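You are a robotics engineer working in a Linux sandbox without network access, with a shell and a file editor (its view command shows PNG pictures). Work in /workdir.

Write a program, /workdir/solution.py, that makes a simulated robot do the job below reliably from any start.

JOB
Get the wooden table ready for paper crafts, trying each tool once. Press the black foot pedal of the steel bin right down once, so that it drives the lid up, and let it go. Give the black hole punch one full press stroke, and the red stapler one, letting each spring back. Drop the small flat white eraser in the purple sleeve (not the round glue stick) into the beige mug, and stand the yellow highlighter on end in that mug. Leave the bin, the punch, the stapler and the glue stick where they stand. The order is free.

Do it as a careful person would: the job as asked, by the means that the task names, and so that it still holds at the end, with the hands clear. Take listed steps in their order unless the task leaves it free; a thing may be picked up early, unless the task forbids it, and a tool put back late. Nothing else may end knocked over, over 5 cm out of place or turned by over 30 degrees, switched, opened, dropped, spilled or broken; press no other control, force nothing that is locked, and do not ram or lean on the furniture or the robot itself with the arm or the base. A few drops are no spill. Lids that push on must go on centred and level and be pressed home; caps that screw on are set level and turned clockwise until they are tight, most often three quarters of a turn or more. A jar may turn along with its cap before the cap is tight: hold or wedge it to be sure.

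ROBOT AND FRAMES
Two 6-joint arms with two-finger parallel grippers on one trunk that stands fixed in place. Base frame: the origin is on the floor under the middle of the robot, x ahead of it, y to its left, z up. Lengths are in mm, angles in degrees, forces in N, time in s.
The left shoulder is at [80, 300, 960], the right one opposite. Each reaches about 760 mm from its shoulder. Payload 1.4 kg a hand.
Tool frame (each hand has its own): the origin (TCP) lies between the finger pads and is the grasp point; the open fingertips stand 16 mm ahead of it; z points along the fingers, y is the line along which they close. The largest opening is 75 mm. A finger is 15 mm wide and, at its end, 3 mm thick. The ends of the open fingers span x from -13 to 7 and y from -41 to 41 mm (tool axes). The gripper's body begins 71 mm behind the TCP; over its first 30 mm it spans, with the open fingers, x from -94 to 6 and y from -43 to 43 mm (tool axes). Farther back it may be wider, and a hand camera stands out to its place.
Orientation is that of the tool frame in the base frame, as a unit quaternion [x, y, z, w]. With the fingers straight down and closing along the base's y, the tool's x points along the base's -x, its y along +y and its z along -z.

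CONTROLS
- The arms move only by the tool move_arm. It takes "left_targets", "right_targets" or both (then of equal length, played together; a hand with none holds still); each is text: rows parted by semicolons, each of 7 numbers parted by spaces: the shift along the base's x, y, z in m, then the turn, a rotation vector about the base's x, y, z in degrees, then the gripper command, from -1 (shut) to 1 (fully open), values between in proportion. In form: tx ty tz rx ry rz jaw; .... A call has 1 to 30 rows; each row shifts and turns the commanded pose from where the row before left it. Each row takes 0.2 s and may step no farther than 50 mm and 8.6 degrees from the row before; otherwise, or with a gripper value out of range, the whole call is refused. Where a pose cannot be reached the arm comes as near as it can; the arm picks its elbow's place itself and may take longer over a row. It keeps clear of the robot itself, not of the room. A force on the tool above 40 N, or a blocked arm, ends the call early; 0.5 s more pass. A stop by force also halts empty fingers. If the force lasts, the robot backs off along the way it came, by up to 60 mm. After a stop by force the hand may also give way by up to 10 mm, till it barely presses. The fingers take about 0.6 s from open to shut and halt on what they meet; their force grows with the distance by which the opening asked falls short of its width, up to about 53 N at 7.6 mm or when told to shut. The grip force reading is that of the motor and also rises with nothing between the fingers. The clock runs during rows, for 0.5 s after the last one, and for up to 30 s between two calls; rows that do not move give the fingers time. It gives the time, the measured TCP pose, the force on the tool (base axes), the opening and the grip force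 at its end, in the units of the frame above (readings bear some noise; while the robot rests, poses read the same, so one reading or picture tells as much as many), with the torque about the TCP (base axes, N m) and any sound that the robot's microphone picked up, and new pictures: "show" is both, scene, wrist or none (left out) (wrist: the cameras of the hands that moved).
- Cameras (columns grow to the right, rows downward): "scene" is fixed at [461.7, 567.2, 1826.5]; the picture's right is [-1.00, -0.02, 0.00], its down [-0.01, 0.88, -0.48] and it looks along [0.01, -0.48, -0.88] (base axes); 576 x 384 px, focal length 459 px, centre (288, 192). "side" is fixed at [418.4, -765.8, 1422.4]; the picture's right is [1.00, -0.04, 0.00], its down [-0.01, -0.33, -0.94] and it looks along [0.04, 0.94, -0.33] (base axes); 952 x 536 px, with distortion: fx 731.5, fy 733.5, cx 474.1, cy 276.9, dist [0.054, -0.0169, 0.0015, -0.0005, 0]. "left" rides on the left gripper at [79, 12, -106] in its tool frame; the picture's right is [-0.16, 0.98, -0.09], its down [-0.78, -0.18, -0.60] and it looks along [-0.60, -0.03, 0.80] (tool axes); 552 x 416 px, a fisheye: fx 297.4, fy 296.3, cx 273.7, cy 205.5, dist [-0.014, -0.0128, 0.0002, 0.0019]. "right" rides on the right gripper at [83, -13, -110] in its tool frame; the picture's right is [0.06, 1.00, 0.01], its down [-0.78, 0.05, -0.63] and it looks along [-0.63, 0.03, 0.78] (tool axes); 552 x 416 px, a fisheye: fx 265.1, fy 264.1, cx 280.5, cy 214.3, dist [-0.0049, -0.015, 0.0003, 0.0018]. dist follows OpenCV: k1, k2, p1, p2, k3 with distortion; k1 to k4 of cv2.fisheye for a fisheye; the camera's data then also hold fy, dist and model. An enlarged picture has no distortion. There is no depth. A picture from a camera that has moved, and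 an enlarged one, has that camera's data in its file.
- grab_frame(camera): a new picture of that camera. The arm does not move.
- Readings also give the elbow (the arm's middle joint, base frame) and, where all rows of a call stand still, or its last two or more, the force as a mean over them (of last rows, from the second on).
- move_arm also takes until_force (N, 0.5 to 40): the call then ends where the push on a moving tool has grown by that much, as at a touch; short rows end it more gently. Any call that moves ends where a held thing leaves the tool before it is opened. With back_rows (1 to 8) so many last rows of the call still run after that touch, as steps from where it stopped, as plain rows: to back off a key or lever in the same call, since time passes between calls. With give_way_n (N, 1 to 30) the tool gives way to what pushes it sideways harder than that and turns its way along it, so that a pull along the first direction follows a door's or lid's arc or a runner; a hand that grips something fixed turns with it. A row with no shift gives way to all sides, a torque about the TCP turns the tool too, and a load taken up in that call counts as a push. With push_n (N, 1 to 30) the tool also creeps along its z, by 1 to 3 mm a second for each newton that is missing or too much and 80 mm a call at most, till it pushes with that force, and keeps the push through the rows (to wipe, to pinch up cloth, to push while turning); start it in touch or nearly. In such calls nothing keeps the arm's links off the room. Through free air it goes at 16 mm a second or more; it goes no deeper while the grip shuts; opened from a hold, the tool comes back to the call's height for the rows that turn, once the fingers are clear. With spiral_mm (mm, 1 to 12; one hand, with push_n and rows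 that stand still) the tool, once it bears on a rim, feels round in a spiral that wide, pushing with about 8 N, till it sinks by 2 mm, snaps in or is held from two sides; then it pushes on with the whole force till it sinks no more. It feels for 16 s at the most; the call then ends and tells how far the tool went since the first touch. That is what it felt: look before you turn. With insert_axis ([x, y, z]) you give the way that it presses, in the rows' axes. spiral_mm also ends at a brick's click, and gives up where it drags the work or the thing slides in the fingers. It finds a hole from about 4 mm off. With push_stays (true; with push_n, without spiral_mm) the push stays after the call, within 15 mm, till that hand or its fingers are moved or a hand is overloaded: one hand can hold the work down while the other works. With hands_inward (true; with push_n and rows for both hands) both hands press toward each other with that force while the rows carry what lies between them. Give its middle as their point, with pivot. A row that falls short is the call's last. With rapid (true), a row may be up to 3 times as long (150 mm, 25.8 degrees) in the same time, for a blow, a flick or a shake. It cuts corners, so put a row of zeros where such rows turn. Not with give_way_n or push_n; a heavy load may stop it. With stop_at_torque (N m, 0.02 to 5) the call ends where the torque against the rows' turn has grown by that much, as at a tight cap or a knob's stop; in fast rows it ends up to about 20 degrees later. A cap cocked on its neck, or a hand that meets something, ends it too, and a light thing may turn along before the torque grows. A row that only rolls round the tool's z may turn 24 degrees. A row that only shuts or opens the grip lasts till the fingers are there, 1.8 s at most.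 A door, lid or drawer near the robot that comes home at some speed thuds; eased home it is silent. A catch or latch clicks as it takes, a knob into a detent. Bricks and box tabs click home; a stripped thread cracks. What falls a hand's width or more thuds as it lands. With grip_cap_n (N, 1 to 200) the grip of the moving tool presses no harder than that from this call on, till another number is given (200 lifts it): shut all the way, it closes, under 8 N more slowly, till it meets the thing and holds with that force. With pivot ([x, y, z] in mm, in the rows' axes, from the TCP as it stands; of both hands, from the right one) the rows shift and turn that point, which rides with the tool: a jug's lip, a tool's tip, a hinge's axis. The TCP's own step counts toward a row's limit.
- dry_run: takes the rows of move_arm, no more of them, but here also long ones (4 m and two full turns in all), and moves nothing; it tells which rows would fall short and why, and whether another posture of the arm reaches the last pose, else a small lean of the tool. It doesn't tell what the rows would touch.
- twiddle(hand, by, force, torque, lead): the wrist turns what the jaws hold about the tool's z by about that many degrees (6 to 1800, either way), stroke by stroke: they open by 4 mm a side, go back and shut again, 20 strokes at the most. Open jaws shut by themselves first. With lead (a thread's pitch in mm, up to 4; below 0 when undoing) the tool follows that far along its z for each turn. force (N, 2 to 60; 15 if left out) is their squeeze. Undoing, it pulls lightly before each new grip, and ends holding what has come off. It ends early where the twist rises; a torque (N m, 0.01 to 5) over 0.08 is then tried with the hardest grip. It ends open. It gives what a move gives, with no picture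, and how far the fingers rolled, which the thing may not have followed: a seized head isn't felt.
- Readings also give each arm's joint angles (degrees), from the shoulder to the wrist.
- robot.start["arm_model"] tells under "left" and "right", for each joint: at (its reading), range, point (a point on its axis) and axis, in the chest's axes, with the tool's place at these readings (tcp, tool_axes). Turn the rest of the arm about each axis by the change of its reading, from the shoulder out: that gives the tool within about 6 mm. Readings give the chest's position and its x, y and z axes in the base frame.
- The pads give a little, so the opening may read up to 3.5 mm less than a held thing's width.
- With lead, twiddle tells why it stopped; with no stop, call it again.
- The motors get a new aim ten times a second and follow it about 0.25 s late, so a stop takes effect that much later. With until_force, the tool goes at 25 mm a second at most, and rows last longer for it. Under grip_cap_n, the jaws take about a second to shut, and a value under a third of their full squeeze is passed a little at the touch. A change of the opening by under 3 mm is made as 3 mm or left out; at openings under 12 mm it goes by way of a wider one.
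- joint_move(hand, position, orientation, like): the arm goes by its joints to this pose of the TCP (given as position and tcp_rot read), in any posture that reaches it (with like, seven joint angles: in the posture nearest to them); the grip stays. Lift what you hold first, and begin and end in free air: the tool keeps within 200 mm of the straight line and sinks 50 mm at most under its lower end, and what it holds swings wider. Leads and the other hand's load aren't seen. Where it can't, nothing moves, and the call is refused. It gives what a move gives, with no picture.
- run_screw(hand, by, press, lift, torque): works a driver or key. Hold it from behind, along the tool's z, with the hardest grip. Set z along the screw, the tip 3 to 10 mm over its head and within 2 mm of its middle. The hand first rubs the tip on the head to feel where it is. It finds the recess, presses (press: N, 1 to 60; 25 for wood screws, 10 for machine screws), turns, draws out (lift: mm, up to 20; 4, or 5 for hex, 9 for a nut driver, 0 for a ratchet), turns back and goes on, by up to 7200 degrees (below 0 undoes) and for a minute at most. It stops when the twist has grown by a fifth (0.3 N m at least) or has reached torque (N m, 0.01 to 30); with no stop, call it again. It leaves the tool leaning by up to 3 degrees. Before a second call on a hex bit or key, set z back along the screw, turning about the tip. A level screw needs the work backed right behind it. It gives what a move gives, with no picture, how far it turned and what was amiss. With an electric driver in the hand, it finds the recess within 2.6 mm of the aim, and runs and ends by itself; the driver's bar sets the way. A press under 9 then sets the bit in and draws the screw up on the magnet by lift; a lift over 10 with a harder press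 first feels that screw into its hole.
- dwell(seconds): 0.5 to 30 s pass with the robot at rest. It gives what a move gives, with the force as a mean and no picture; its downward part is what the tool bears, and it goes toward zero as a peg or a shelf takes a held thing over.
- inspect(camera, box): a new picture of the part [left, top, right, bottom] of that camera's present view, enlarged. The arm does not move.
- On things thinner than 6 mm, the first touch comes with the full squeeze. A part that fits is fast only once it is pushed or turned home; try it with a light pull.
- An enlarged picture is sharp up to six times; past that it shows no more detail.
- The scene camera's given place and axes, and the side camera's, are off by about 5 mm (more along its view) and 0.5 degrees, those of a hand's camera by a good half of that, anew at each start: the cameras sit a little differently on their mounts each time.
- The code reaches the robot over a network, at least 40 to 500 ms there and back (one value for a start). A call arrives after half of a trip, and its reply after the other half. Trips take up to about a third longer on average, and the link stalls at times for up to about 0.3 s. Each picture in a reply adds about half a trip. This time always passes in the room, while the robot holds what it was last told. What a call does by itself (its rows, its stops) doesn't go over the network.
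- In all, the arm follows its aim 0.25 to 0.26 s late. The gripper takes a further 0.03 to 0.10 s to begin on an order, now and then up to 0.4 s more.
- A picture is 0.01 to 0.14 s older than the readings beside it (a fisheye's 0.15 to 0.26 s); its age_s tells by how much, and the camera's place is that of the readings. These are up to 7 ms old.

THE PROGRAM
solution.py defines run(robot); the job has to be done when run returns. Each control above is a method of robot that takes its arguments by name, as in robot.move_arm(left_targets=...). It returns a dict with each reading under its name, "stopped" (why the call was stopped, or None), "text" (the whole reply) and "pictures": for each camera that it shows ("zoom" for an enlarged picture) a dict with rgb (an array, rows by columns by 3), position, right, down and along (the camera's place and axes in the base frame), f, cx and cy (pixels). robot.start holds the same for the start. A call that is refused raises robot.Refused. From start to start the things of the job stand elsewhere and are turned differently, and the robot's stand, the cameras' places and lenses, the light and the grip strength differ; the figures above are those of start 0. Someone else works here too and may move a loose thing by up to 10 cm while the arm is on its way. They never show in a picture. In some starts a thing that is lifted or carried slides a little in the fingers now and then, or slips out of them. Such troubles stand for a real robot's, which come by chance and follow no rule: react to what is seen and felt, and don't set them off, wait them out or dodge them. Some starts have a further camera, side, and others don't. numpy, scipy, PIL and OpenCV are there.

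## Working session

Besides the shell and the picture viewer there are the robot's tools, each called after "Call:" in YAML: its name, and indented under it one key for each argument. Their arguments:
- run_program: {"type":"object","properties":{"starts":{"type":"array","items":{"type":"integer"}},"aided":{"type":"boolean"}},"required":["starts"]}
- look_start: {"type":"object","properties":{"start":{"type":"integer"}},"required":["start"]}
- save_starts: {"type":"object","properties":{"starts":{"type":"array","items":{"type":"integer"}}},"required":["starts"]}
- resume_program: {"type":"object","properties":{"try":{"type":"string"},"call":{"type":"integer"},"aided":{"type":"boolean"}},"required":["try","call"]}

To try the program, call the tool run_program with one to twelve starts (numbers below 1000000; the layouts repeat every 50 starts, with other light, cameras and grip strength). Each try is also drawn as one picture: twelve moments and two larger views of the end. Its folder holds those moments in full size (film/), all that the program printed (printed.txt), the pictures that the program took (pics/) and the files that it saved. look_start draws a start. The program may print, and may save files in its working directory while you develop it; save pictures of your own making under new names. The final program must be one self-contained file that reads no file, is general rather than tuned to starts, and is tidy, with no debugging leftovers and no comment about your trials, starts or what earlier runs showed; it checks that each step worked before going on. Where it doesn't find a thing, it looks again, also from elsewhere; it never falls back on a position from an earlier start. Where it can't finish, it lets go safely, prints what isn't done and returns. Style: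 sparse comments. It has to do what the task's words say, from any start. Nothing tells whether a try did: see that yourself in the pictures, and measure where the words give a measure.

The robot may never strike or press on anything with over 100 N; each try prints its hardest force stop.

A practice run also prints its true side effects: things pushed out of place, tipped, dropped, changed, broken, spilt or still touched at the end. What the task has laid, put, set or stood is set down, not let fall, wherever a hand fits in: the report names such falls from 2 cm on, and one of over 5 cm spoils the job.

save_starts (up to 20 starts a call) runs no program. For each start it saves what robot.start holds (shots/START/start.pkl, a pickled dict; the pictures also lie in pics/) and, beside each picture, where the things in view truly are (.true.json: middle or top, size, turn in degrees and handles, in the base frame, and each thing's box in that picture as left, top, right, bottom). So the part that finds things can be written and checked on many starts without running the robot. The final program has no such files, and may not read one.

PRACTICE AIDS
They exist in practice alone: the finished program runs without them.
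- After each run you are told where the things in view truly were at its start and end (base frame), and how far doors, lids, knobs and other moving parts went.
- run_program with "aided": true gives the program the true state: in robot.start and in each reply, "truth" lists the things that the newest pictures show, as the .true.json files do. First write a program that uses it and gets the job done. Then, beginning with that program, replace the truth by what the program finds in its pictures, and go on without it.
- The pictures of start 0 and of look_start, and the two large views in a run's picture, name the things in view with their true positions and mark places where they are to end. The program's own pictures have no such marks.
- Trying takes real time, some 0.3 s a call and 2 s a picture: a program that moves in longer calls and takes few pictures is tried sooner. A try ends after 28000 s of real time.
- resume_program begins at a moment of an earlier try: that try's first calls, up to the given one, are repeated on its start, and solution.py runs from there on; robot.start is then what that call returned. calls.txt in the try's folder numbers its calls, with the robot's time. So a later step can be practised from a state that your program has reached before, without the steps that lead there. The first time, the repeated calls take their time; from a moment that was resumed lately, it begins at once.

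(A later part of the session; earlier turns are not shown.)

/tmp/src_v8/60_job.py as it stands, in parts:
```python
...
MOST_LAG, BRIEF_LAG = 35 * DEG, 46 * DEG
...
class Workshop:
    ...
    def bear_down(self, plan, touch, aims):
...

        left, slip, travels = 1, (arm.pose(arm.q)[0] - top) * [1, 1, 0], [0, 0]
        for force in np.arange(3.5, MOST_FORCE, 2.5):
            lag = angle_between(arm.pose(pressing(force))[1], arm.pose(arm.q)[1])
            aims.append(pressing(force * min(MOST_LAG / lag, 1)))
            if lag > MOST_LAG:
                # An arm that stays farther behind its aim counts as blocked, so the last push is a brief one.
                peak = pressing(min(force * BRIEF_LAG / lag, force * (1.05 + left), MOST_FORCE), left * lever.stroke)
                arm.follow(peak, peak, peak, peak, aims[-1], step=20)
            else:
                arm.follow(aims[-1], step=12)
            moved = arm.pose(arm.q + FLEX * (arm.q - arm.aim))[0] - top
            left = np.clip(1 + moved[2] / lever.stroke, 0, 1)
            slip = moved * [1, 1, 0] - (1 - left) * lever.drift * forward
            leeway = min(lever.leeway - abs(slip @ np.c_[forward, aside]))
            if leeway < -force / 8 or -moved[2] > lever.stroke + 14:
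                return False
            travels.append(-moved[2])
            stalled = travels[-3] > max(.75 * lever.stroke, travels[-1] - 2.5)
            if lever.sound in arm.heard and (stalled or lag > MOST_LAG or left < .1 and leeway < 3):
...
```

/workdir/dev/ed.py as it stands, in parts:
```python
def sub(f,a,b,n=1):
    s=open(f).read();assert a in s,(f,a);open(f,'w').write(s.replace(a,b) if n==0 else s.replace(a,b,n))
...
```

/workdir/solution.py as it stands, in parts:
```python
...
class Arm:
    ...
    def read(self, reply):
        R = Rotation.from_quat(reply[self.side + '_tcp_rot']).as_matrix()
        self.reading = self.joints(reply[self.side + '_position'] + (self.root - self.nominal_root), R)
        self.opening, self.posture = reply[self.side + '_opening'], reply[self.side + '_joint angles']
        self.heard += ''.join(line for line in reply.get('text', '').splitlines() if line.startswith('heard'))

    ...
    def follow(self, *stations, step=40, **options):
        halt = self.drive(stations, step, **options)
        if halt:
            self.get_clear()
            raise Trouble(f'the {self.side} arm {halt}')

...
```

Call:
run_program:
  starts: [639,626,643,630,636,620,601,611,616,606,622,635]
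  aided: false

```text
start 639: the program ran to its end; ended at 291 s after 172 calls; force stops 0; side effects: none; picture: runs/068_start639/film.png
truly, at the start (base frame, mm): trash can pedal middle [747.0, -313.0, 930.0], turned to -0.0 degrees (shut 0.0, open 6.0); hole punch lever middle [846.0, 137.0, 944.0], turned to -0.0 degrees (shut 0.0, open 16.0); stapler arm middle [702.0, 53.0, 934.0], turned to -0.0 degrees (shut 0.0, open 9.0); eraser middle [615.0, 163.0, 896.0], turned -94.0 degrees; cart mug top [636.0, 307.0, 896.0], turned -53.0 degrees; highlighter middle [668.0, 447.0, 899.0], turned -10.0 degrees; mug middle [647.0, 293.0, 941.0], turned -53.0 degrees; stapler middle [702.0, 55.0, 907.0], turned -68.0 degrees
truly, at the end (base frame, mm): trash can pedal middle [747.0, -313.0, 930.0], turned to -0.0 degrees (shut 0.0, open 6.0); hole punch lever middle [850.0, 136.0, 944.0], turned to -0.0 degrees (shut 0.0, open 16.0); stapler arm middle [702.0, 53.0, 934.0], turned to -0.0 degrees (shut 0.0, open 9.0); eraser middle [634.0, 323.0, 901.0], turned -16.0 degrees; cart mug top [636.0, 307.0, 896.0], turned -53.0 degrees; highlighter middle [617.0, 299.0, 957.0], turned 11.0 degrees; mug middle [647.0, 293.0, 941.0], turned -53.0 degrees
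truly, parts that move: trash can pedal turns from 0 (shut) to 6 (open) degrees: -0 at the start, -0 to 6.5 on the way, -0 at the end; hole punch lever turns from 0 (shut) to 16 (open) degrees: -0 at the start, -0 to 16 on the way, -0 at the end; stapler arm turns from 0 (shut) to 9 (open) degrees: -0 at the start, -0 to 9 on the way, -0 at the end; trash can lid turns from 0 (shut) to 94 (open) degrees: -0 at the start, -0 to 25.7 on the way, -0 at the end
Done.

start 626: the program ran to its end; ended at 370 s after 198 calls; force stops 0; side effects: none; picture: runs/068_start626/film.png
truly, at the start (base frame, mm): trash can pedal middle [684.0, -456.0, 945.0], turned to -0.0 degrees (shut 0.0, open 6.0); hole punch lever middle [807.0, -114.0, 962.0], turned to -0.0 degrees (shut 0.0, open 16.0); stapler arm middle [651.0, -179.0, 947.0], turned to -0.0 degrees (shut 0.0, open 9.0); eraser middle [593.0, -82.0, 912.0], turned -177.0 degrees; cart mug top [716.0, 20.0, 911.0], turned -10.0 degrees; highlighter middle [698.0, 244.0, 915.0], turned -43.0 degrees; mug middle [734.0, 17.0, 956.0], turned -10.0 degrees
truly, at the end (base frame, mm): trash can pedal middle [684.0, -456.0, 945.0], turned to -0.0 degrees (shut 0.0, open 6.0); hole punch lever middle [807.0, -114.0, 962.0], turned to -0.0 degrees (shut 0.0, open 16.0); stapler arm middle [652.0, -180.0, 947.0], turned to -0.0 degrees (shut 0.0, open 9.0); eraser middle [720.0, 8.0, 917.0], turned -152.0 degrees; cart mug top [717.0, 21.0, 911.0], turned -10.0 degrees; highlighter middle [696.0, 21.0, 972.0], turned -16.0 degrees; stapler middle [652.0, -178.0, 922.0], turned -105.0 degrees
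truly, parts that move: trash can pedal turns from 0 (shut) to 6 (open) degrees: -0 at the start, -0 to 6.5 on the way, -0 at the end; hole punch lever turns from 0 (shut) to 16 (open) degrees: -0 at the start, -0 to 15.3 on the way, -0 at the end; stapler arm turns from 0 (shut) to 9 (open) degrees: -0 at the start, -0 to 9 on the way, -0 at the end; trash can lid turns from 0 (shut) to 94 (open) degrees: -0 at the start, -0 to 35.7 on the way, -0 at the end
the left arm fell short of its aim
Done.

start 643: the program ran to its end; ended at 324 s after 165 calls; force stops 0; side effects: none; picture: runs/068_start643/film.png
truly, at the start (base frame, mm): trash can pedal middle [645.0, -342.0, 948.0], turned to -0.0 degrees (shut 0.0, open 6.0); hole punch lever middle [762.0, 73.0, 963.0], turned to -0.0 degrees (shut 0.0, open 16.0); stapler arm middle [584.0, -2.0, 953.0], turned to -0.0 degrees (shut 0.0, open 9.0); eraser middle [545.0, 116.0, 914.0], turned 142.0 degrees; cart mug top [642.0, 140.0, 914.0], turned 133.0 degrees; highlighter middle [559.0, 320.0, 917.0], turned -36.0 degrees; mug middle [630.0, 153.0, 959.0], turned 133.0 degrees; stapler middle [585.0, -1.0, 926.0], turned -127.0 degrees; hole punch middle [771.0, 77.0, 927.0], turned -67.0 degrees
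truly, at the end (base frame, mm): trash can pedal middle [645.0, -342.0, 948.0], turned to -0.0 degrees (shut 0.0, open 6.0); hole punch lever middle [763.0, 74.0, 963.0], turned to -0.0 degrees (shut 0.0, open 16.0); stapler arm middle [584.0, -2.0, 953.0], turned to -0.0 degrees (shut 0.0, open 9.0); eraser middle [641.0, 132.0, 919.0], turned 170.0 degrees; cart mug top [642.0, 140.0, 914.0], turned 133.0 degrees; highlighter middle [664.0, 154.0, 975.0], turned -10.0 degrees; mug middle [630.0, 153.0, 959.0], turned 133.0 degrees; stapler middle [585.0, -1.0, 926.0], turned -127.0 degrees
truly, parts that move: trash can pedal turns from 0 (shut) to 6 (open) degrees: -0 at the start, -0 to 6.5 on the way, -0 at the end; hole punch lever turns from 0 (shut) to 16 (open) degrees: -0 at the start, -0 to 14.4 on the way, -0 at the end; stapler arm turns from 0 (shut) to 9 (open) degrees: -0 at the start, -0 to 9 on the way, -0 at the end; trash can lid turns from 0 (shut) to 94 (open) degrees: -0 at the start, -0 to 25.6 on the way, -0 at the end
Done.

start 630: the program ran to its end; ended at 332 s after 183 calls; force stops 0; side effects: none; picture: runs/068_start630/film.png
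truly, at the start (base frame, mm): trash can pedal middle [704.0, -402.0, 944.0], turned to -0.0 degrees (shut 0.0, open 6.0); hole punch lever middle [759.0, 15.0, 960.0], turned to -0.0 degrees (shut 0.0, open 16.0); stapler arm middle [609.0, -68.0, 949.0], turned to -0.0 degrees (shut 0.0, open 9.0); eraser middle [545.0, 50.0, 911.0], turned 116.0 degrees; cart mug top [716.0, 183.0, 910.0], turned 54.0 degrees; highlighter middle [529.0, 308.0, 914.0], turned -29.0 degrees; stapler middle [610.0, -67.0, 922.0], turned -127.0 degrees; mug middle [726.0, 198.0, 955.0], turned 54.0 degrees; trash can middle [813.0, -299.0, 1078.0], turned -47.0 degrees
truly, at the end (base frame, mm): trash can pedal middle [704.0, -402.0, 944.0], turned to -0.0 degrees (shut 0.0, open 6.0); hole punch lever middle [760.0, 15.0, 960.0], turned to -0.0 degrees (shut 0.0, open 16.0); stapler arm middle [609.0, -68.0, 949.0], turned to -0.0 degrees (shut 0.0, open 9.0); eraser middle [717.0, 193.0, 916.0], turned 158.0 degrees; cart mug top [716.0, 183.0, 910.0], turned 54.0 degrees; highlighter middle [705.0, 168.0, 971.0], turned -131.0 degrees; stapler middle [610.0, -67.0, 922.0], turned -127.0 degrees
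truly, parts that move: trash can pedal turns from 0 (shut) to 6 (open) degrees: -0 at the start, -0 to 6.5 on the way, -0 at the end; hole punch lever turns from 0 (shut) to 16 (open) degrees: -0 at the start, -0 to 15.8 on the way, -0 at the end; stapler arm turns from 0 (shut) to 9 (open) degrees: -0 at the start, -0 to 9 on the way, -0 at the end; trash can lid turns from 0 (shut) to 94 (open) degrees: -0 at the start, -0 to 27.4 on the way, -0 at the end
Done.

start 636: the program ran to its end; ended at 228 s after 140 calls; force stops 0; side effects: none; picture: runs/068_start636/film.png
truly, at the start (base frame, mm): trash can pedal middle [571.0, -283.0, 943.0], turned to -0.0 degrees (shut 0.0, open 6.0); hole punch lever middle [772.0, 26.0, 960.0], turned to -0.0 degrees (shut 0.0, open 16.0); stapler arm middle [629.0, -42.0, 944.0], turned to -0.0 degrees (shut 0.0, open 9.0); eraser middle [549.0, 67.0, 910.0], turned 86.0 degrees; cart mug top [695.0, 164.0, 909.0], turned -133.0 degrees; highlighter middle [586.0, 254.0, 913.0], turned 111.0 degrees; mug middle [683.0, 150.0, 954.0], turned -133.0 degrees; stapler middle [630.0, -41.0, 920.0], turned -149.0 degrees; trash can middle [721.0, -275.0, 1077.0], turned -87.0 degrees
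truly, at the end (base frame, mm): trash can pedal middle [571.0, -283.0, 943.0], turned to -0.0 degrees (shut 0.0, open 6.0); hole punch lever middle [773.0, 26.0, 960.0], turned to -0.0 degrees (shut 0.0, open 16.0); stapler arm middle [629.0, -42.0, 944.0], turned to -0.0 degrees (shut 0.0, open 9.0); eraser middle [702.0, 143.0, 920.0], turned -170.0 degrees; cart mug top [695.0, 164.0, 909.0], turned -133.0 degrees; highlighter middle [693.0, 170.0, 970.0], turned -6.0 degrees; stapler middle [630.0, -41.0, 920.0], turned -149.0 degrees; trash can middle [721.0, -275.0, 1077.0], turned -87.0 degrees; mug middle [683.0, 150.0, 954.0], turned -133.0 degrees
truly, parts that move: trash can pedal turns from 0 (shut) to 6 (open) degrees: -0 at the start, -0 to 6.5 on the way, -0 at the end; hole punch lever turns from 0 (shut) to 16 (open) degrees: -0 at the start, -0 to 16 on the way, -0 at the end; stapler arm turns from 0 (shut) to 9 (open) degrees: -0 at the start, -0 to 9 on the way, -0 at the end; trash can lid turns from 0 (shut) to 94 (open) degrees: -0 at the start, -0 to 17.9 on the way, -0 at the end
Done.

start 620: the program ran to its end; ended at 238 s after 158 calls; force stops 0; side effects: none; picture: runs/068_start620/film.png
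truly, at the start (base frame, mm): trash can pedal middle [651.0, -351.0, 937.0], turned to -0.0 degrees (shut 0.0, open 6.0); hole punch lever middle [771.0, 64.0, 952.0], turned to -0.0 degrees (shut 0.0, open 16.0); stapler arm middle [613.0, -9.0, 938.0], turned to -0.0 degrees (shut 0.0, open 9.0); eraser middle [542.0, 136.0, 904.0], turned 11.0 degrees; cart mug top [728.0, 297.0, 903.0], turned -172.0 degrees; highlighter middle [586.0, 413.0, 907.0], turned 38.0 degrees; mug middle [710.0, 294.0, 948.0], turned -172.0 degrees; stapler middle [613.0, -8.0, 914.0], turned -114.0 degrees; hole punch middle [778.0, 70.0, 916.0], turned -53.0 degrees
truly, at the end (base frame, mm): trash can pedal middle [651.0, -351.0, 937.0], turned to -0.0 degrees (shut 0.0, open 6.0); hole punch lever middle [771.0, 65.0, 952.0], turned to -0.0 degrees (shut 0.0, open 16.0); stapler arm middle [613.0, -9.0, 938.0], turned to -0.0 degrees (shut 0.0, open 9.0); eraser middle [728.0, 314.0, 909.0], turned 7.0 degrees; cart mug top [728.0, 297.0, 903.0], turned -172.0 degrees; highlighter middle [737.0, 291.0, 964.0], turned -5.0 degrees; stapler middle [613.0, -8.0, 914.0], turned -114.0 degrees; mug middle [710.0, 294.0, 948.0], turned -172.0 degrees
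truly, parts that move: trash can pedal turns from 0 (shut) to 6 (open) degrees: -0 at the start, -0 to 6.5 on the way, -0 at the end; hole punch lever turns from 0 (shut) to 16 (open) degrees: -0 at the start, -0 to 16 on the way, -0 at the end; stapler arm turns from 0 (shut) to 9 (open) degrees: -0 at the start, -0 to 9 on the way, -0 at the end; trash can lid turns from 0 (shut) to 94 (open) degrees: -0 at the start, -0 to 23 on the way, -0 at the end
Done.

start 601: the program ran to its end; ended at 253 s after 156 calls; force stops 0; side effects: none; picture: runs/068_start601/film.png
truly, at the start (base frame, mm): trash can pedal middle [714.0, -323.0, 949.0], turned to -0.0 degrees (shut 0.0, open 6.0); hole punch lever middle [757.0, 21.0, 967.0], turned to -0.0 degrees (shut 0.0, open 16.0); stapler arm middle [617.0, -59.0, 951.0], turned to -0.0 degrees (shut 0.0, open 9.0); eraser middle [549.0, 62.0, 916.0], turned -104.0 degrees; cart mug top [693.0, 140.0, 915.0], turned 71.0 degrees; highlighter middle [594.0, 293.0, 918.0], turned -141.0 degrees; stapler middle [616.0, -58.0, 926.0], turned -64.0 degrees; mug middle [699.0, 157.0, 960.0], turned 71.0 degrees
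truly, at the end (base frame, mm): trash can pedal middle [714.0, -323.0, 949.0], turned to -0.0 degrees (shut 0.0, open 6.0); hole punch lever middle [757.0, 21.0, 967.0], turned to -0.0 degrees (shut 0.0, open 16.0); stapler arm middle [617.0, -59.0, 951.0], turned to -0.0 degrees (shut 0.0, open 9.0); eraser middle [694.0, 118.0, 926.0], turned 0.0 degrees; cart mug top [693.0, 140.0, 915.0], turned 71.0 degrees; highlighter middle [712.0, 138.0, 976.0], turned 13.0 degrees; stapler middle [616.0, -58.0, 926.0], turned -64.0 degrees; mug middle [699.0, 157.0, 960.0], turned 71.0 degrees
truly, parts that move: trash can pedal turns from 0 (shut) to 6 (open) degrees: -0 at the start, -0 to 6.5 on the way, -0 at the end; hole punch lever turns from 0 (shut) to 16 (open) degrees: -0 at the start, -0 to 16 on the way, -0 at the end; stapler arm turns from 0 (shut) to 9 (open) degrees: -0 at the start, -0 to 9 on the way, -0 at the end; trash can lid turns from 0 (shut) to 94 (open) degrees: -0 at the start, -0 to 10.1 on the way, -0 at the end
Done.

start 611: the program ran to its end; ended at 277 s after 176 calls; force stops 0; side effects: none; picture: runs/068_start611/film.png
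truly, at the start (base frame, mm): trash can pedal middle [663.0, 21.0, 938.0], turned to -0.0 degrees (shut 0.0, open 6.0); hole punch lever middle [695.0, 108.0, 955.0], turned to -0.0 degrees (shut 0.0, open 16.0); stapler arm middle [546.0, 48.0, 937.0], turned to -0.0 degrees (shut 0.0, open 9.0); eraser middle [488.0, 182.0, 904.0], turned -55.0 degrees; highlighter middle [562.0, 407.0, 907.0], turned -122.0 degrees; mug middle [608.0, 267.0, 949.0], turned 38.0 degrees; stapler middle [545.0, 50.0, 913.0], turned -71.0 degrees; trash can middle [752.0, -100.0, 1071.0], turned -144.0 degrees; hole punch middle [700.0, 116.0, 917.0], turned -31.0 degrees
truly, at the end (base frame, mm): trash can pedal middle [663.0, 21.0, 938.0], turned to -0.0 degrees (shut 0.0, open 6.0); hole punch lever middle [695.0, 108.0, 955.0], turned to -0.0 degrees (shut 0.0, open 16.0); stapler arm middle [546.0, 49.0, 937.0], turned to -0.0 degrees (shut 0.0, open 9.0); eraser middle [591.0, 240.0, 909.0], turned 0.0 degrees; cart mug top [593.0, 256.0, 904.0], turned 38.0 degrees; highlighter middle [608.0, 268.0, 965.0], turned 10.0 degrees; mug middle [608.0, 267.0, 949.0], turned 38.0 degrees; stapler middle [545.0, 50.0, 913.0], turned -71.0 degrees
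truly, parts that move: trash can pedal turns from 0 (shut) to 6 (open) degrees: -0 at the start, -0 to 6.5 on the way, -0 at the end; hole punch lever turns from 0 (shut) to 16 (open) degrees: -0 at the start, -0 to 16 on the way, -0 at the end; stapler arm turns from 0 (shut) to 9 (open) degrees: -0 at the start, -0 to 9 on the way, -0 at the end; trash can lid turns from 0 (shut) to 94 (open) degrees: -0 at the start, -0 to 37.4 on the way, -0 at the end
Done.

start 616: the program ran to its end; ended at 249 s after 163 calls; force stops 0; side effects: none; picture: runs/068_start616/film.png
truly, at the start (base frame, mm): trash can pedal middle [649.0, -38.0, 939.0], turned to -0.0 degrees (shut 0.0, open 6.0); hole punch lever middle [680.0, 160.0, 954.0], turned to -0.0 degrees (shut 0.0, open 16.0); stapler arm middle [532.0, 73.0, 942.0], turned to -0.0 degrees (shut 0.0, open 9.0); eraser middle [472.0, 252.0, 906.0], turned 156.0 degrees; cart mug top [568.0, 275.0, 905.0], turned 64.0 degrees; highlighter middle [449.0, 422.0, 909.0], turned 21.0 degrees; mug middle [576.0, 291.0, 950.0], turned 64.0 degrees; stapler middle [531.0, 75.0, 917.0], turned -53.0 degrees; hole punch middle [688.0, 165.0, 918.0], turned -59.0 degrees
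truly, at the end (base frame, mm): trash can pedal middle [649.0, -38.0, 939.0], turned to -0.0 degrees (shut 0.0, open 6.0); hole punch lever middle [680.0, 160.0, 954.0], turned to -0.0 degrees (shut 0.0, open 16.0); stapler arm middle [532.0, 74.0, 942.0], turned to -0.0 degrees (shut 0.0, open 9.0); eraser middle [572.0, 282.0, 911.0], turned 132.0 degrees; cart mug top [568.0, 275.0, 905.0], turned 64.0 degrees; highlighter middle [547.0, 268.0, 966.0], turned 24.0 degrees; mug middle [576.0, 291.0, 950.0], turned 64.0 degrees; stapler middle [531.0, 75.0, 917.0], turned -53.0 degrees
truly, parts that move: trash can pedal turns from 0 (shut) to 6 (open) degrees: -0 at the start, -0 to 6.5 on the way, -0 at the end; hole punch lever turns from 0 (shut) to 16 (open) degrees: -0 at the start, -0 to 16 on the way, -0 at the end; stapler arm turns from 0 (shut) to 9 (open) degrees: -0 at the start, -0 to 9 on the way, -0 at the end; trash can lid turns from 0 (shut) to 94 (open) degrees: -0 at the start, -0 to 41.9 on the way, -0 at the end
Done.

start 606: the program ran to its end; ended at 246 s after 156 calls; force stops 0; side effects: none; picture: runs/068_start606/film.png
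truly, at the start (base frame, mm): trash can pedal middle [662.0, -318.0, 932.0], turned to -0.0 degrees (shut 0.0, open 6.0); hole punch lever middle [724.0, 61.0, 950.0], turned to -0.0 degrees (shut 0.0, open 16.0); stapler arm middle [573.0, -10.0, 933.0], turned to -0.0 degrees (shut 0.0, open 9.0); eraser middle [534.0, 152.0, 898.0], turned 156.0 degrees; highlighter middle [550.0, 285.0, 901.0], turned 62.0 degrees; mug middle [655.0, 196.0, 943.0], turned -4.0 degrees; stapler middle [572.0, -9.0, 908.0], turned -52.0 degrees; trash can middle [771.0, -215.0, 1065.0], turned -47.0 degrees; hole punch middle [729.0, 70.0, 911.0], turned -30.0 degrees
truly, at the end (base frame, mm): trash can pedal middle [662.0, -318.0, 932.0], turned to -0.0 degrees (shut 0.0, open 6.0); hole punch lever middle [724.0, 61.0, 950.0], turned to -0.0 degrees (shut 0.0, open 16.0); stapler arm middle [573.0, -10.0, 933.0], turned to -0.0 degrees (shut 0.0, open 9.0); eraser middle [645.0, 207.0, 903.0], turned 134.0 degrees; cart mug top [636.0, 197.0, 898.0], turned -4.0 degrees; highlighter middle [618.0, 197.0, 959.0], turned 28.0 degrees; mug middle [655.0, 196.0, 943.0], turned -4.0 degrees; stapler middle [572.0, -9.0, 908.0], turned -52.0 degrees
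truly, parts that move: trash can pedal turns from 0 (shut) to 6 (open) degrees: -0 at the start, -0 to 6.5 on the way, -0 at the end; hole punch lever turns from 0 (shut) to 16 (open) degrees: -0 at the start, -0 to 16 on the way, -0 at the end; stapler arm turns from 0 (shut) to 9 (open) degrees: -0 at the start, -0 to 9 on the way, -0 at the end; trash can lid turns from 0 (shut) to 94 (open) degrees: -0 at the start, -0 to 22 on the way, -0 at the end
the left arm stopped in row 6 (left hand): the held thing left the tool; the commanded pose is now the measured one
Done.

start 622: the program ran to its end; ended at 343 s after 179 calls; force stops 0; side effects: none; picture: runs/068_start622/film.png
truly, at the start (base frame, mm): trash can pedal middle [551.0, -278.0, 933.0], turned to -0.0 degrees (shut 0.0, open 6.0); hole punch lever middle [737.0, -51.0, 950.0], turned to -0.0 degrees (shut 0.0, open 16.0); stapler arm middle [588.0, -80.0, 938.0], turned to -0.0 degrees (shut 0.0, open 9.0); eraser middle [548.0, 45.0, 900.0], turned 129.0 degrees; cart mug top [618.0, 180.0, 899.0], turned -4.0 degrees; highlighter middle [718.0, 308.0, 903.0], turned -16.0 degrees; mug middle [636.0, 178.0, 944.0], turned -4.0 degrees; stapler middle [589.0, -79.0, 911.0], turned -147.0 degrees; trash can middle [692.0, -330.0, 1066.0], turned -110.0 degrees; hole punch middle [746.0, -47.0, 912.0], turned -71.0 degrees
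truly, at the end (base frame, mm): trash can pedal middle [551.0, -278.0, 933.0], turned to -0.0 degrees (shut 0.0, open 6.0); hole punch lever middle [737.0, -51.0, 950.0], turned to -0.0 degrees (shut 0.0, open 16.0); stapler arm middle [588.0, -80.0, 938.0], turned to -0.0 degrees (shut 0.0, open 9.0); eraser middle [611.0, 169.0, 905.0], turned 135.0 degrees; cart mug top [618.0, 180.0, 899.0], turned -4.0 degrees; highlighter middle [634.0, 181.0, 960.0], turned 45.0 degrees; mug middle [636.0, 178.0, 944.0], turned -4.0 degrees; stapler middle [589.0, -79.0, 911.0], turned -147.0 degrees; trash can middle [692.0, -330.0, 1066.0], turned -110.0 degrees
truly, parts that move: trash can pedal turns from 0 (shut) to 6 (open) degrees: -0 at the start, -0 to 6.5 on the way, -0 at the end; hole punch lever turns from 0 (shut) to 16 (open) degrees: -0 at the start, -0 to 16 on the way, -0 at the end; stapler arm turns from 0 (shut) to 9 (open) degrees: -0 at the start, -0 to 9 on the way, -0 at the end; trash can lid turns from 0 (shut) to 94 (open) degrees: -0 at the start, -0 to 23 on the way, -0 at the end
Done.

start 635: the program ran to its end; ended at 285 s after 172 calls; force stops 0; side effects: none; picture: runs/068_start635/film.png
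truly, at the start (base frame, mm): trash can pedal middle [615.0, -291.0, 933.0], turned to -0.0 degrees (shut 0.0, open 6.0); hole punch lever middle [732.0, 52.0, 948.0], turned to -0.0 degrees (shut 0.0, open 16.0); stapler arm middle [558.0, -27.0, 935.0], turned to -0.0 degrees (shut 0.0, open 9.0); eraser middle [501.0, 109.0, 899.0], turned 153.0 degrees; cart mug top [615.0, 173.0, 899.0], turned 2.0 degrees; highlighter middle [583.0, 372.0, 902.0], turned 56.0 degrees; mug middle [633.0, 174.0, 944.0], turned 2.0 degrees; stapler middle [557.0, -26.0, 910.0], turned -69.0 degrees; trash can middle [757.0, -241.0, 1066.0], turned -71.0 degrees; hole punch middle [737.0, 44.0, 911.0], turned -149.0 degrees
truly, at the end (base frame, mm): trash can pedal middle [615.0, -291.0, 933.0], turned to -0.0 degrees (shut 0.0, open 6.0); hole punch lever middle [731.0, 52.0, 948.0], turned to -0.0 degrees (shut 0.0, open 16.0); stapler arm middle [558.0, -27.0, 935.0], turned to -0.0 degrees (shut 0.0, open 9.0); eraser middle [622.0, 180.0, 904.0], turned 133.0 degrees; cart mug top [615.0, 173.0, 899.0], turned 2.0 degrees; highlighter middle [595.0, 164.0, 960.0], turned 67.0 degrees; mug middle [633.0, 174.0, 944.0], turned 2.0 degrees; stapler middle [557.0, -26.0, 910.0], turned -69.0 degrees
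truly, parts that move: trash can pedal turns from 0 (shut) to 6 (open) degrees: -0 at the start, -0 to 6.5 on the way, -0 at the end; hole punch lever turns from 0 (shut) to 16 (open) degrees: -0 at the start, -0 to 16 on the way, -0 at the end; stapler arm turns from 0 (shut) to 9 (open) degrees: -0 at the start, -0 to 9 on the way, -0 at the end; trash can lid turns from 0 (shut) to 94 (open) degrees: -0 at the start, -0 to 17 on the way, -0 at the end
Done.
```

```bash
cd /workdir; cat > /tmp/e.py <<'E'
exec(open('/workdir/dev/ed.py').read())
J='src/60_job.py'
sub(J,"""                arm.follow(peak, peak, peak, peak, aims[-1], step=20)
            else:
                arm.follow(aims[-1], step=12)
""","""                arm.follow(peak, peak, step=20)
            arm.follow(aims[-1], step=12 + 18 * (lag > MOST_LAG))
""")
E
python /tmp/e.py; ./mk.sh; cat dev/pressonly.py >> solution.py; echo "ONLY = [PUNCH]" >> solution.py; grep -h -B4 "blocked" runs/0[0-5]*/notes.txt | grep -v "        q " | cut -c1-150 | tail -40
```

```text
1630 solution.py
[58|13]    at [ 4.4  0.8 -5.4] rot 2 lag 17 aimz -103 open 0.0 [-9.6, 3.9, 6.0] 6.5  F=8 
[59|13]    at [  6.3   1.4 -12.4] rot 2 lag 22 aimz -131 open 0.0 [4.5, -2.4, 11.1] 10.7  F=11 
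[60|13]    at [  7.5   1.9 -18.8] rot 1 lag 27 aimz -156 open 0.0 [3.6, -2.5, 13.2] 14.4  F=14 
[61|13]    at [  8.6   2.5 -24.9] rot 1 lag 32 aimz -179 open 0.0 [3.2, -1.6, 14.8] 16.0  F=16 
[62|13] TROUBLE the left arm stopped (stopped in row 8 (left hand): the arm was blocked; the commanded pose is now the measured one)
--
[59|14]    at [  8.    1.7 -19.4] rot 1 lag 28 aimz -158 open 0.0 [0.4, 0.6, 11.4] 12.1  F=[13.5] 
[60|14]    at [ 11.3   2.1 -27.6] rot 2 lag 32 aimz -179 open 0.0 [2.8, -1.6, 15.1] 16.0  F=[16.] 
[62|14]    at [10.5 -1.7 40.8] rot 1 lag 7 aimz 27 open 0.0 [-0.4, 0.1, -0.9] -0.0  F=[17.6 23.1] 
[63|14]    at [10.6 -1.5  8.6] rot 2 lag 9 aimz 39 open 0.0 [2.5, -1.5, 0.5] -0.0  F=[] 
[63|14] TROUBLE the left arm stopped in row 9 (left hand): the arm was blocked; the commanded pose is now the measured one
--
[36|10]    at [  7.2  -3.4 -19.1] rot 1 lag 29 aimz -165 open 0.0 [-4.4, 2.9, 12.1] 11.0  F=[13.5] 
[37|10]    at [  8.5  -3.7 -23.8] rot 1 lag 34 aimz -190 open 0.0 [-4.1, 2.1, 14.7] 13.8  F=[16.] 
[39|10]    at [ 7.6 -4.8 37.4] rot 1 lag 8 aimz 32 open 0.0 [-11.5, 4.0, -0.9] -0.0  F=[16.6 27.5] 
[40|10]    at [ 8.6 -2.8  7. ] rot 1 lag 8 aimz 42 open 0.0 [14.2, -5.5, 1.5] -0.0  F=[] 
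[40|10] TROUBLE the left arm stopped in row 8 (left hand): the arm was blocked (hand on something outside); the commanded pose is now the measured one
```

Call:
run_program:
  starts: [643,626,630]
  aided: true

```text
start 643: the program ran to its end; ended at 95 s after 43 calls; force stops 0; side effects: none; picture: runs/069_start643/film.png
truly, at the start (base frame, mm): trash can pedal middle [645.0, -342.0, 948.0], turned to -0.0 degrees (shut 0.0, open 6.0); hole punch lever middle [762.0, 73.0, 963.0], turned to -0.0 degrees (shut 0.0, open 16.0); stapler arm middle [584.0, -2.0, 953.0], turned to -0.0 degrees (shut 0.0, open 9.0); eraser middle [545.0, 116.0, 914.0], turned 142.0 degrees; cart mug top [642.0, 140.0, 914.0], turned 133.0 degrees; highlighter middle [559.0, 320.0, 917.0], turned -36.0 degrees; mug middle [630.0, 153.0, 959.0], turned 133.0 degrees; stapler middle [585.0, -1.0, 926.0], turned -127.0 degrees; hole punch middle [771.0, 77.0, 927.0], turned -67.0 degrees
truly, at the end (base frame, mm): trash can pedal middle [645.0, -342.0, 948.0], turned to -0.0 degrees (shut 0.0, open 6.0); hole punch lever middle [765.0, 75.0, 963.0], turned to -0.0 degrees (shut 0.0, open 16.0); stapler arm middle [584.0, -2.0, 953.0], turned to -0.0 degrees (shut 0.0, open 9.0); eraser middle [545.0, 116.0, 914.0], turned 142.0 degrees; highlighter middle [559.0, 320.0, 917.0], turned -36.0 degrees; hole punch middle [774.0, 79.0, 927.0], turned -66.0 degrees; mug middle [630.0, 153.0, 959.0], turned 133.0 degrees; stapler middle [585.0, -1.0, 926.0], turned -127.0 degrees; glue stick middle [846.0, 258.0, 955.0], turned 132.0 degrees; trash can middle [750.0, -236.0, 1081.0], turned -45.0 degrees; stack of napkins middle [1013.0, 70.0,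 1004.0], turned 23.0 degrees; napkin holder middle [1013.0, 70.0, 984.0], turned 23.0 degrees; trash can lid middle [750.0, -236.0, 1272.0], turned to -0.0 degrees (shut 0.0, open 94.0)
truly, parts that move: trash can pedal turns from 0 (shut) to 6 (open) degrees: -0 at the start, -0 to -0 on the way, -0 at the end; hole punch lever turns from 0 (shut) to 16 (open) degrees: -0 at the start, -0 to 14.4 on the way, -0 at the end; stapler arm turns from 0 (shut) to 9 (open) degrees: -0 at the start, -0 to -0 on the way, -0 at the end; trash can lid turns from 0 (shut) to 94 (open) degrees: -0 at the start, -0 to -0 on the way, -0 at the end
the right arm stopped in row 7 (right hand): the arm was blocked (hand on something outside); the commanded pose is now the measured one

start 626: the program ran to its end; ended at 84 s after 44 calls; force stops 0; side effects: none; picture: runs/069_start626/film.png
truly, at the start (base frame, mm): trash can pedal middle [684.0, -456.0, 945.0], turned to -0.0 degrees (shut 0.0, open 6.0); hole punch lever middle [807.0, -114.0, 962.0], turned to -0.0 degrees (shut 0.0, open 16.0); stapler arm middle [651.0, -179.0, 947.0], turned to -0.0 degrees (shut 0.0, open 9.0); eraser middle [593.0, -82.0, 912.0], turned -177.0 degrees; cart mug top [716.0, 20.0, 911.0], turned -10.0 degrees; highlighter middle [698.0, 244.0, 915.0], turned -43.0 degrees; mug middle [734.0, 17.0, 956.0], turned -10.0 degrees
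truly, at the end (base frame, mm): trash can pedal middle [684.0, -456.0, 945.0], turned to -0.0 degrees (shut 0.0, open 6.0); hole punch lever middle [807.0, -114.0, 962.0], turned to -0.0 degrees (shut 0.0, open 16.0); stapler arm middle [651.0, -179.0, 947.0], turned to -0.0 degrees (shut 0.0, open 9.0); eraser middle [593.0, -82.0, 912.0], turned -177.0 degrees; cart mug top [716.0, 20.0, 911.0], turned -10.0 degrees; highlighter middle [698.0, 244.0, 915.0], turned -43.0 degrees; hole punch middle [815.0, -120.0, 924.0], turned -130.0 degrees; stapler middle [652.0, -178.0, 922.0], turned -105.0 degrees; mug middle [734.0, 17.0, 956.0], turned -10.0 degrees; trash can middle [778.0, -339.0, 1079.0], turned -39.0 degrees; glue stick middle [936.0, 38.0, 952.0], turned -175.0 degrees; stack of napkins middle [1048.0, -169.0, 1001.0], turned 35.0 degrees; napkin holder middle [1048.0, -169.0, 981.0], turned 35.0 degrees; trash can lid middle [777.0, -340.0, 1269.0], turned to -0.0 degrees (shut 0.0, open 94.0)
truly, parts that move: trash can pedal turns from 0 (shut) to 6 (open) degrees: -0 at the start, -0 to -0 on the way, -0 at the end; hole punch lever turns from 0 (shut) to 16 (open) degrees: -0 at the start, -0 to 14.9 on the way, -0 at the end; stapler arm turns from 0 (shut) to 9 (open) degrees: -0 at the start, -0 to -0 on the way, -0 at the end; trash can lid turns from 0 (shut) to 94 (open) degrees: -0 at the start, -0 to -0 on the way, -0 at the end
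the right arm stopped in row 6 (right hand): the arm was blocked (hand on something outside); the commanded pose is now the measured one

start 630: the program ran to its end; ended at 79 s after 40 calls; force stops 0; side effects: none; picture: runs/069_start630/film.png
truly, at the start (base frame, mm): trash can pedal middle [704.0, -402.0, 944.0], turned to -0.0 degrees (shut 0.0, open 6.0); hole punch lever middle [759.0, 15.0, 960.0], turned to -0.0 degrees (shut 0.0, open 16.0); stapler arm middle [609.0, -68.0, 949.0], turned to -0.0 degrees (shut 0.0, open 9.0); eraser middle [545.0, 50.0, 911.0], turned 116.0 degrees; cart mug top [716.0, 183.0, 910.0], turned 54.0 degrees; highlighter middle [529.0, 308.0, 914.0], turned -29.0 degrees; stapler middle [610.0, -67.0, 922.0], turned -127.0 degrees; mug middle [726.0, 198.0, 955.0], turned 54.0 degrees; trash can middle [813.0, -299.0, 1078.0], turned -47.0 degrees
truly, at the end (base frame, mm): trash can pedal middle [704.0, -402.0, 944.0], turned to -0.0 degrees (shut 0.0, open 6.0); hole punch lever middle [760.0, 16.0, 960.0], turned to -0.0 degrees (shut 0.0, open 16.0); stapler arm middle [609.0, -68.0, 949.0], turned to -0.0 degrees (shut 0.0, open 9.0); eraser middle [545.0, 50.0, 911.0], turned 116.0 degrees; cart mug top [716.0, 183.0, 910.0], turned 54.0 degrees; highlighter middle [529.0, 308.0, 914.0], turned -29.0 degrees; hole punch middle [765.0, 24.0, 923.0], turned -29.0 degrees; stapler middle [610.0, -67.0, 922.0], turned -127.0 degrees; mug middle [726.0, 198.0, 955.0], turned 54.0 degrees; glue stick middle [849.0, 201.0, 955.0], turned 170.0 degrees; trash can middle [813.0, -299.0, 1078.0], turned -47.0 degrees; stack of napkins middle [1020.0, 103.0, 1000.0], turned 92.0 degrees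; napkin holder middle [1020.0, 103.0, 980.0], turned 92.0 degrees; trash can lid middle [812.0, -300.0, 1268.0], turned to -0.0 degrees (shut 0.0, open 94.0)
truly, parts that move: trash can pedal turns from 0 (shut) to 6 (open) degrees: -0 at the start, -0 to -0 on the way, -0 at the end; hole punch lever turns from 0 (shut) to 16 (open) degrees: -0 at the start, -0 to 15.9 on the way, -0 at the end; stapler arm turns from 0 (shut) to 9 (open) degrees: -0 at the start, -0 to -0 on the way, -0 at the end; trash can lid turns from 0 (shut) to 94 (open) degrees: -0 at the start, -0 to -0 on the way, -0 at the end
the left arm stopped in row 6 (left hand): the arm was blocked (hand on something outside); the commanded pose is now the measured one
```

```bash
cd /workdir; n=$(ls runs | tail -1 | cut -c1-3); for s in 643 626 630; do echo == $s; awk '/plan hole/,0' runs/${n}_start$s/notes.txt | cut -c1-150 | grep -v "        q " ; done
```

```text
== 643
[27|9] plan hole punch right cost 175 tilt 70 bank 63 None True  [ 23.3  70.8  31.9   7.3  -1.  109.2]
[28|9]    at [ 1.1  5.3 13.9] rot 0 lag 0 aimz 0 open 0.0 [-2.7, -1.5, -0.6] -0.0  F=[] 
[29|9]    at [ 0.2 -3.1 17.8] rot 1 lag 1 aimz -10 open 0.0 [-4.0, -3.1, 1.0] -0.0  F=[] 
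[30|9]    at [ 0.2 -2.1 16.6] rot 0 lag 0 aimz -8 open 0.0 [1.6, 0.9, -0.1] -0.0  F=[] 
[31|9]    at [ 0.1 -0.4 15.7] rot 0 lag 0 aimz -8 open 0.0 [-7.9, -3.8, -0.1] -0.0  F=[] 
[35|12]    at [-4.5 -1.6  4.6] rot 3 lag 3 aimz -15 open 0.0 [9.7, 3.5, 1.3] -0.0  F=[] 
[36|12]       truth hole punch [772.0, 78.0, 927.0] -> [771.0, 77.0, 928.0] -67.0 2 [909.0, 948.0]
[36|12]    at [ 0.2 -1.5  1.1] rot 0 lag 9 aimz -52 open 0.0 [1.0, 1.0, 4.1] 1.6  F=[3.5] 
[37|12]    at [ 1.8 -1.5 -4.5] rot 1 lag 13 aimz -88 open 0.0 [1.1, 0.7, 6.1] 4.1  F=[6.] 
[38|12]       truth hole punch [771.0, 77.0, 929.0] -> [772.0, 78.0, 927.0] -67.0 0 [909.0, 945.0]
[38|12]    at [  1.6  -1.3 -12. ] rot 1 lag 19 aimz -123 open 0.0 [8.8, 4.2, 8.2] 8.1  F=[8.5] 
[39|12]    at [  4.1  -1.5 -20. ] rot 1 lag 25 aimz -157 open 0.0 [2.0, 2.4, 10.8] 12.1  F=[11.] 
[40|12]    at [  6.1  -1.9 -25.1] rot 1 lag 32 aimz -191 open 0.0 [4.2, 1.9, 12.9] 14.4  F=[13.5] 
[41|12] ODD heard: thud stopped in row 7 (right hand): the arm was blocked (hand on something outside); the commanded pose is now the measured one
[42|12]       truth hole punch [771.0, 77.0, 927.0] -> [774.0, 79.0, 927.0] -66.0 0 [909.0, 945.0]
[43|12] TROUBLE the right arm stopped in row 7 (right hand): the arm was blocked (hand on something outside); the commanded pose is now the measured o
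== 626
[27|9] plan hole punch right cost 185 tilt 70 bank 28 None True  [11.2 63.3 35.6 11.1  2.3 29.2]
[28|9]    at [-3.2  3.3 21.9] rot 1 lag 1 aimz -8 open 0.0 [-7.9, -2.3, -1.3] -0.0  F=[] 
[29|9]    at [ 0.2 -1.6  5.4] rot 1 lag 1 aimz -5 open 0.0 [13.2, 2.4, 2.5] -0.0  F=[] 
[30|9]    at [-0.1 -1.8  4.5] rot 1 lag 1 aimz -4 open 0.0 [8.3, 1.3, 1.8] -0.0  F=[] 
[31|9]    at [-0.7 -1.5  4.4] rot 1 lag 1 aimz -4 open 0.0 [7.7, 2.1, 1.1] -0.0  F=[] 
[32|9]    at [-0.4 -0.3  4.8] rot 2 lag 2 aimz -5 open 0.0 [10.9, 2.2, 1.4] -0.0  F=[] 
[35|11]    at [-0.  -0.6  4.1] rot 2 lag 2 aimz -12 open 0.0 [9.9, 1.5, 2.1] -0.0  F=[] 
[36|11]    at [1.2 2.1 2.8] rot 0 lag 7 aimz -47 open 0.0 [-13.1, -1.8, 2.0] -0.0  F=[3.5] 
[37|11]    at [ 4.   1.3 -0.8] rot 1 lag 12 aimz -77 open 0.0 [-4.9, -0.6, 5.1] 2.2  F=[6.] 
[38|11]    at [ 4.3  0.9 -6.5] rot 1 lag 17 aimz -106 open 0.0 [-9.0, -2.6, 6.1] 4.8  F=[8.5] 
[39|11]    at [  5.9   2.  -13. ] rot 2 lag 23 aimz -135 open 0.0 [4.6, 1.0, 11.9] 9.1  F=[11.] 
[40|11]    at [  7.7   2.2 -18.3] rot 1 lag 28 aimz -163 open 0.0 [3.5, 0.1, 13.9] 12.0  F=[13.5] 
[41|11]    at [  9.1   3.  -25.8] rot 2 lag 34 aimz -186 open 0.0 [3.0, 0.1, 15.3] 14.9  F=[16.] 
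[42|11] ODD heard: thud stopped in row 6 (right hand): the arm was blocked (hand on something outside); the commanded pose is now the measured one
[44|11] TROUBLE the right arm stopped in row 6 (right hand): the arm was blocked (hand on something outside); the commanded pose is now the measured o
== 630
[27|9] plan hole punch left cost 112 tilt 60 bank -57 None True  [ -20.    63.5   37.6   18.9   -3.  -103.3]
[28|9]    at [ 1.2 -0.5 21.2] rot 1 lag 1 aimz -7 open 0.0 [-3.1, 0.9, 0.6] -0.0  F=[] 
[29|9]    at [-0.2  0.4  9.9] rot 1 lag 1 aimz -9 open 0.0 [0.9, -0.6, 2.5] -0.0  F=[] 
[31|10]    at [-0.4  3.1 -0.4] rot 2 lag 2 aimz -12 open 0.0 [5.8, -2.0, 1.2] -0.0  F=[] 
[32|10]    at [ 2.4  1.  -1.8] rot 0 lag 8 aimz -47 open 0.0 [8.7, -3.9, 3.9] 0.6  F=[3.5] 
[33|10]    at [ 3.6 -0.1 -7. ] rot 0 lag 13 aimz -76 open 0.0 [7.3, -1.9, 5.9] 3.6  F=[6.] 
[34|10]    at [  5.2  -1.4 -12.6] rot 1 lag 18 aimz -106 open 0.0 [-6.1, 2.8, 6.4] 5.7  F=[8.5] 
[35|10]    at [  5.1  -2.2 -16.8] rot 1 lag 23 aimz -137 open 0.0 [-5.5, 1.8, 9.1] 7.7  F=[11.] 
[36|10]    at [  7.   -2.6 -22.8] rot 1 lag 29 aimz -163 open 0.0 [-2.4, 0.8, 11.2] 11.7  F=[13.5] 
[37|10] ODD heard: thud
[37|10]    at [  7.3  -3.6 -30.9] rot 1 lag 34 aimz -187 open 0.0 [1.6, -1.1, 14.5] 15.9  F=[16.] 
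[38|10] ODD stopped in row 6 (left hand): the arm was blocked (hand on something outside); the commanded pose is now the measured one
[40|10] TROUBLE the left arm stopped in row 6 (left hand): the arm was blocked (hand on something outside); the commanded pose is now the measured one
```

```bash
cd /workdir; cat > /tmp/e.py <<'E'
exec(open('/workdir/dev/ed.py').read())
J='src/60_job.py'
sub(J,"""                arm.follow(peak, peak, step=20)
            arm.follow(aims[-1], step=12 + 18 * (lag > MOST_LAG))
""","""                arm.follow(peak, step=35)
            arm.follow(aims[-1], step=45 if lag > MOST_LAG else 12)
""")
E
python /tmp/e.py; ./mk.sh; cat dev/pressonly.py >> solution.py; echo "ONLY = [PUNCH]" >> solution.py
```

```text
1630 solution.py
```

Call:
run_program:
  starts: [643,626]
  aided: true

```text
start 643: the program ran to its end; ended at 93 s after 43 calls; force stops 0; side effects: none; picture: runs/070_start643/film.png
truly, at the start (base frame, mm): trash can pedal middle [645.0, -342.0, 948.0], turned to -0.0 degrees (shut 0.0, open 6.0); hole punch lever middle [762.0, 73.0, 963.0], turned to -0.0 degrees (shut 0.0, open 16.0); stapler arm middle [584.0, -2.0, 953.0], turned to -0.0 degrees (shut 0.0, open 9.0); eraser middle [545.0, 116.0, 914.0], turned 142.0 degrees; cart mug top [642.0, 140.0, 914.0], turned 133.0 degrees; highlighter middle [559.0, 320.0, 917.0], turned -36.0 degrees; mug middle [630.0, 153.0, 959.0], turned 133.0 degrees; stapler middle [585.0, -1.0, 926.0], turned -127.0 degrees; hole punch middle [771.0, 77.0, 927.0], turned -67.0 degrees
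truly, at the end (base frame, mm): trash can pedal middle [645.0, -342.0, 948.0], turned to -0.0 degrees (shut 0.0, open 6.0); hole punch lever middle [766.0, 75.0, 963.0], turned to -0.0 degrees (shut 0.0, open 16.0); stapler arm middle [584.0, -2.0, 953.0], turned to -0.0 degrees (shut 0.0, open 9.0); eraser middle [545.0, 116.0, 914.0], turned 142.0 degrees; highlighter middle [559.0, 320.0, 917.0], turned -36.0 degrees; hole punch middle [775.0, 80.0, 927.0], turned -65.0 degrees; mug middle [630.0, 153.0, 959.0], turned 133.0 degrees; stapler middle [585.0, -1.0, 926.0], turned -127.0 degrees; glue stick middle [846.0, 258.0, 955.0], turned 132.0 degrees; trash can middle [750.0, -236.0, 1081.0], turned -45.0 degrees; stack of napkins middle [1013.0, 70.0, 1004.0], turned 23.0 degrees; napkin holder middle [1013.0, 70.0, 984.0], turned 23.0 degrees; trash can lid middle [750.0, -236.0, 1272.0], turned to -0.0 degrees (shut 0.0, open 94.0)
truly, parts that move: trash can pedal turns from 0 (shut) to 6 (open) degrees: -0 at the start, -0 to -0 on the way, -0 at the end; hole punch lever turns from 0 (shut) to 16 (open) degrees: -0 at the start, -0 to 14.6 on the way, -0 at the end; stapler arm turns from 0 (shut) to 9 (open) degrees: -0 at the start, -0 to -0 on the way, -0 at the end; trash can lid turns from 0 (shut) to 94 (open) degrees: -0 at the start, -0 to -0 on the way, -0 at the end
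the right arm stopped in row 4 (right hand): the arm was blocked (hand on something outside); the commanded pose is now the measured one

start 626: the program ran to its end; ended at 80 s after 41 calls; force stops 0; side effects: none; picture: runs/070_start626/film.png
truly, at the start (base frame, mm): trash can pedal middle [684.0, -456.0, 945.0], turned to -0.0 degrees (shut 0.0, open 6.0); hole punch lever middle [807.0, -114.0, 962.0], turned to -0.0 degrees (shut 0.0, open 16.0); stapler arm middle [651.0, -179.0, 947.0], turned to -0.0 degrees (shut 0.0, open 9.0); eraser middle [593.0, -82.0, 912.0], turned -177.0 degrees; cart mug top [716.0, 20.0, 911.0], turned -10.0 degrees; highlighter middle [698.0, 244.0, 915.0], turned -43.0 degrees; mug middle [734.0, 17.0, 956.0], turned -10.0 degrees
truly, at the end (base frame, mm): trash can pedal middle [684.0, -456.0, 945.0], turned to -0.0 degrees (shut 0.0, open 6.0); hole punch lever middle [807.0, -113.0, 962.0], turned to -0.0 degrees (shut 0.0, open 16.0); stapler arm middle [651.0, -179.0, 947.0], turned to -0.0 degrees (shut 0.0, open 9.0); eraser middle [593.0, -82.0, 912.0], turned -177.0 degrees; cart mug top [716.0, 20.0, 911.0], turned -10.0 degrees; highlighter middle [698.0, 244.0, 915.0], turned -43.0 degrees; hole punch middle [814.0, -120.0, 924.0], turned -130.0 degrees; stapler middle [652.0, -178.0, 922.0], turned -105.0 degrees; mug middle [734.0, 17.0, 956.0], turned -10.0 degrees; trash can middle [778.0, -339.0, 1079.0], turned -39.0 degrees; glue stick middle [936.0, 38.0, 952.0], turned -175.0 degrees; stack of napkins middle [1048.0, -169.0, 1001.0], turned 35.0 degrees; napkin holder middle [1048.0, -169.0, 981.0], turned 35.0 degrees; trash can lid middle [777.0, -340.0, 1269.0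], turned to -0.0 degrees (shut 0.0, open 94.0)
truly, parts that move: trash can pedal turns from 0 (shut) to 6 (open) degrees: -0 at the start, -0 to -0 on the way, -0 at the end; hole punch lever turns from 0 (shut) to 16 (open) degrees: -0 at the start, -0 to 14.1 on the way, -0 at the end; stapler arm turns from 0 (shut) to 9 (open) degrees: -0 at the start, -0 to -0 on the way, -0 at the end; trash can lid turns from 0 (shut) to 94 (open) degrees: -0 at the start, -0 to -0 on the way, -0 at the end
the right arm stopped in row 3 (right hand): the arm was blocked (hand on something outside); the commanded pose is now the measured one
```

```bash
cd /workdir; n=$(ls runs | tail -1 | cut -c1-3); for s in 643 626; do echo == $s; awk '/F=\[11/,0' runs/${n}_start$s/notes.txt | cut -c1-130 ; done
```

```text
== 643
[39|12]    at [  4.4  -1.4 -19.3] rot 2 lag 25 aimz -157 open 0.0 [-3.9, -0.6, 10.2] 11.4  F=[11.] 
[39|12]         q [ 23.3  69.5  37.5   4.2  -0.4 108.4] aim-q [-0.   5.4  4.4 14.9 -1.2 -1.8] T [-0.08, -0.12, 0.08] [23.2, 69.2, 
[40|12]    at [  6.   -1.8 -25.5] rot 1 lag 31 aimz -190 open 0.0 [-0.1, -0.1, 12.6] 14.6  F=[13.5] 
[40|12]         q [ 23.3  68.5  41.8   0.   -0.6 108.5] aim-q [-0.2  6.6  5.  19.7 -1.5 -2.5] T [0.01, -0.16, 0.05] [23.3, 68.2, 0
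[41|12] ODD heard: thud stopped in row 4 (right hand): the arm was blocked (hand on something outside); the commanded pose is now 
[42|12]       truth hole punch [772.0, 78.0, 927.0] -> [775.0, 80.0, 927.0] -65.0 0 [909.0, 945.0]
[43|12] TROUBLE the right arm stopped in row 4 (right hand): the arm was blocked (hand on something outside); the commanded pose i
== 626
[36|11]    at [  5.5   1.2 -13. ] rot 1 lag 23 aimz -136 open 0.0 [8.2, 2.0, 12.3] 8.6  F=[11.] 
[36|11]         q [11.3 61.8 40.7  8.4  2.9 29.3] aim-q [ 0.3  5.7  3.  14.7 -0.2 -1.3] T [0.03, -0.09, -0.11] [11.3, 61.4, 0.0, 4
[37|11]    at [  7.2   1.4 -18.5] rot 1 lag 29 aimz -163 open 0.0 [-5.4, -1.0, 12.3] 11.7  F=[13.5] 
[37|11]         q [11.4 61.3 43.1  6.5  3.  29.4] aim-q [ 0.3  6.8  4.3 17.8 -0.5 -1.7] T [0.17, -0.26, -0.05] [11.4, 60.9, 0.0, 4
[38|11]    at [  8.2   1.9 -23.1] rot 1 lag 34 aimz -189 open 0.0 [-3.7, -1.2, 14.4] 14.1  F=[16.] 
[38|11]         q [11.4 60.9 44.6  5.4  2.9 29.5] aim-q [ 0.2  7.7  6.  20.4 -0.9 -2.1] T [0.17, -0.34, 0.02] [11.4, 60.6, 0.0, 45
[39|11] ODD heard: thud stopped in row 3 (right hand): the arm was blocked (hand on something outside); the commanded pose is now 
[41|11] TROUBLE the right arm stopped in row 3 (right hand): the arm was blocked (hand on something outside); the commanded pose i
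```

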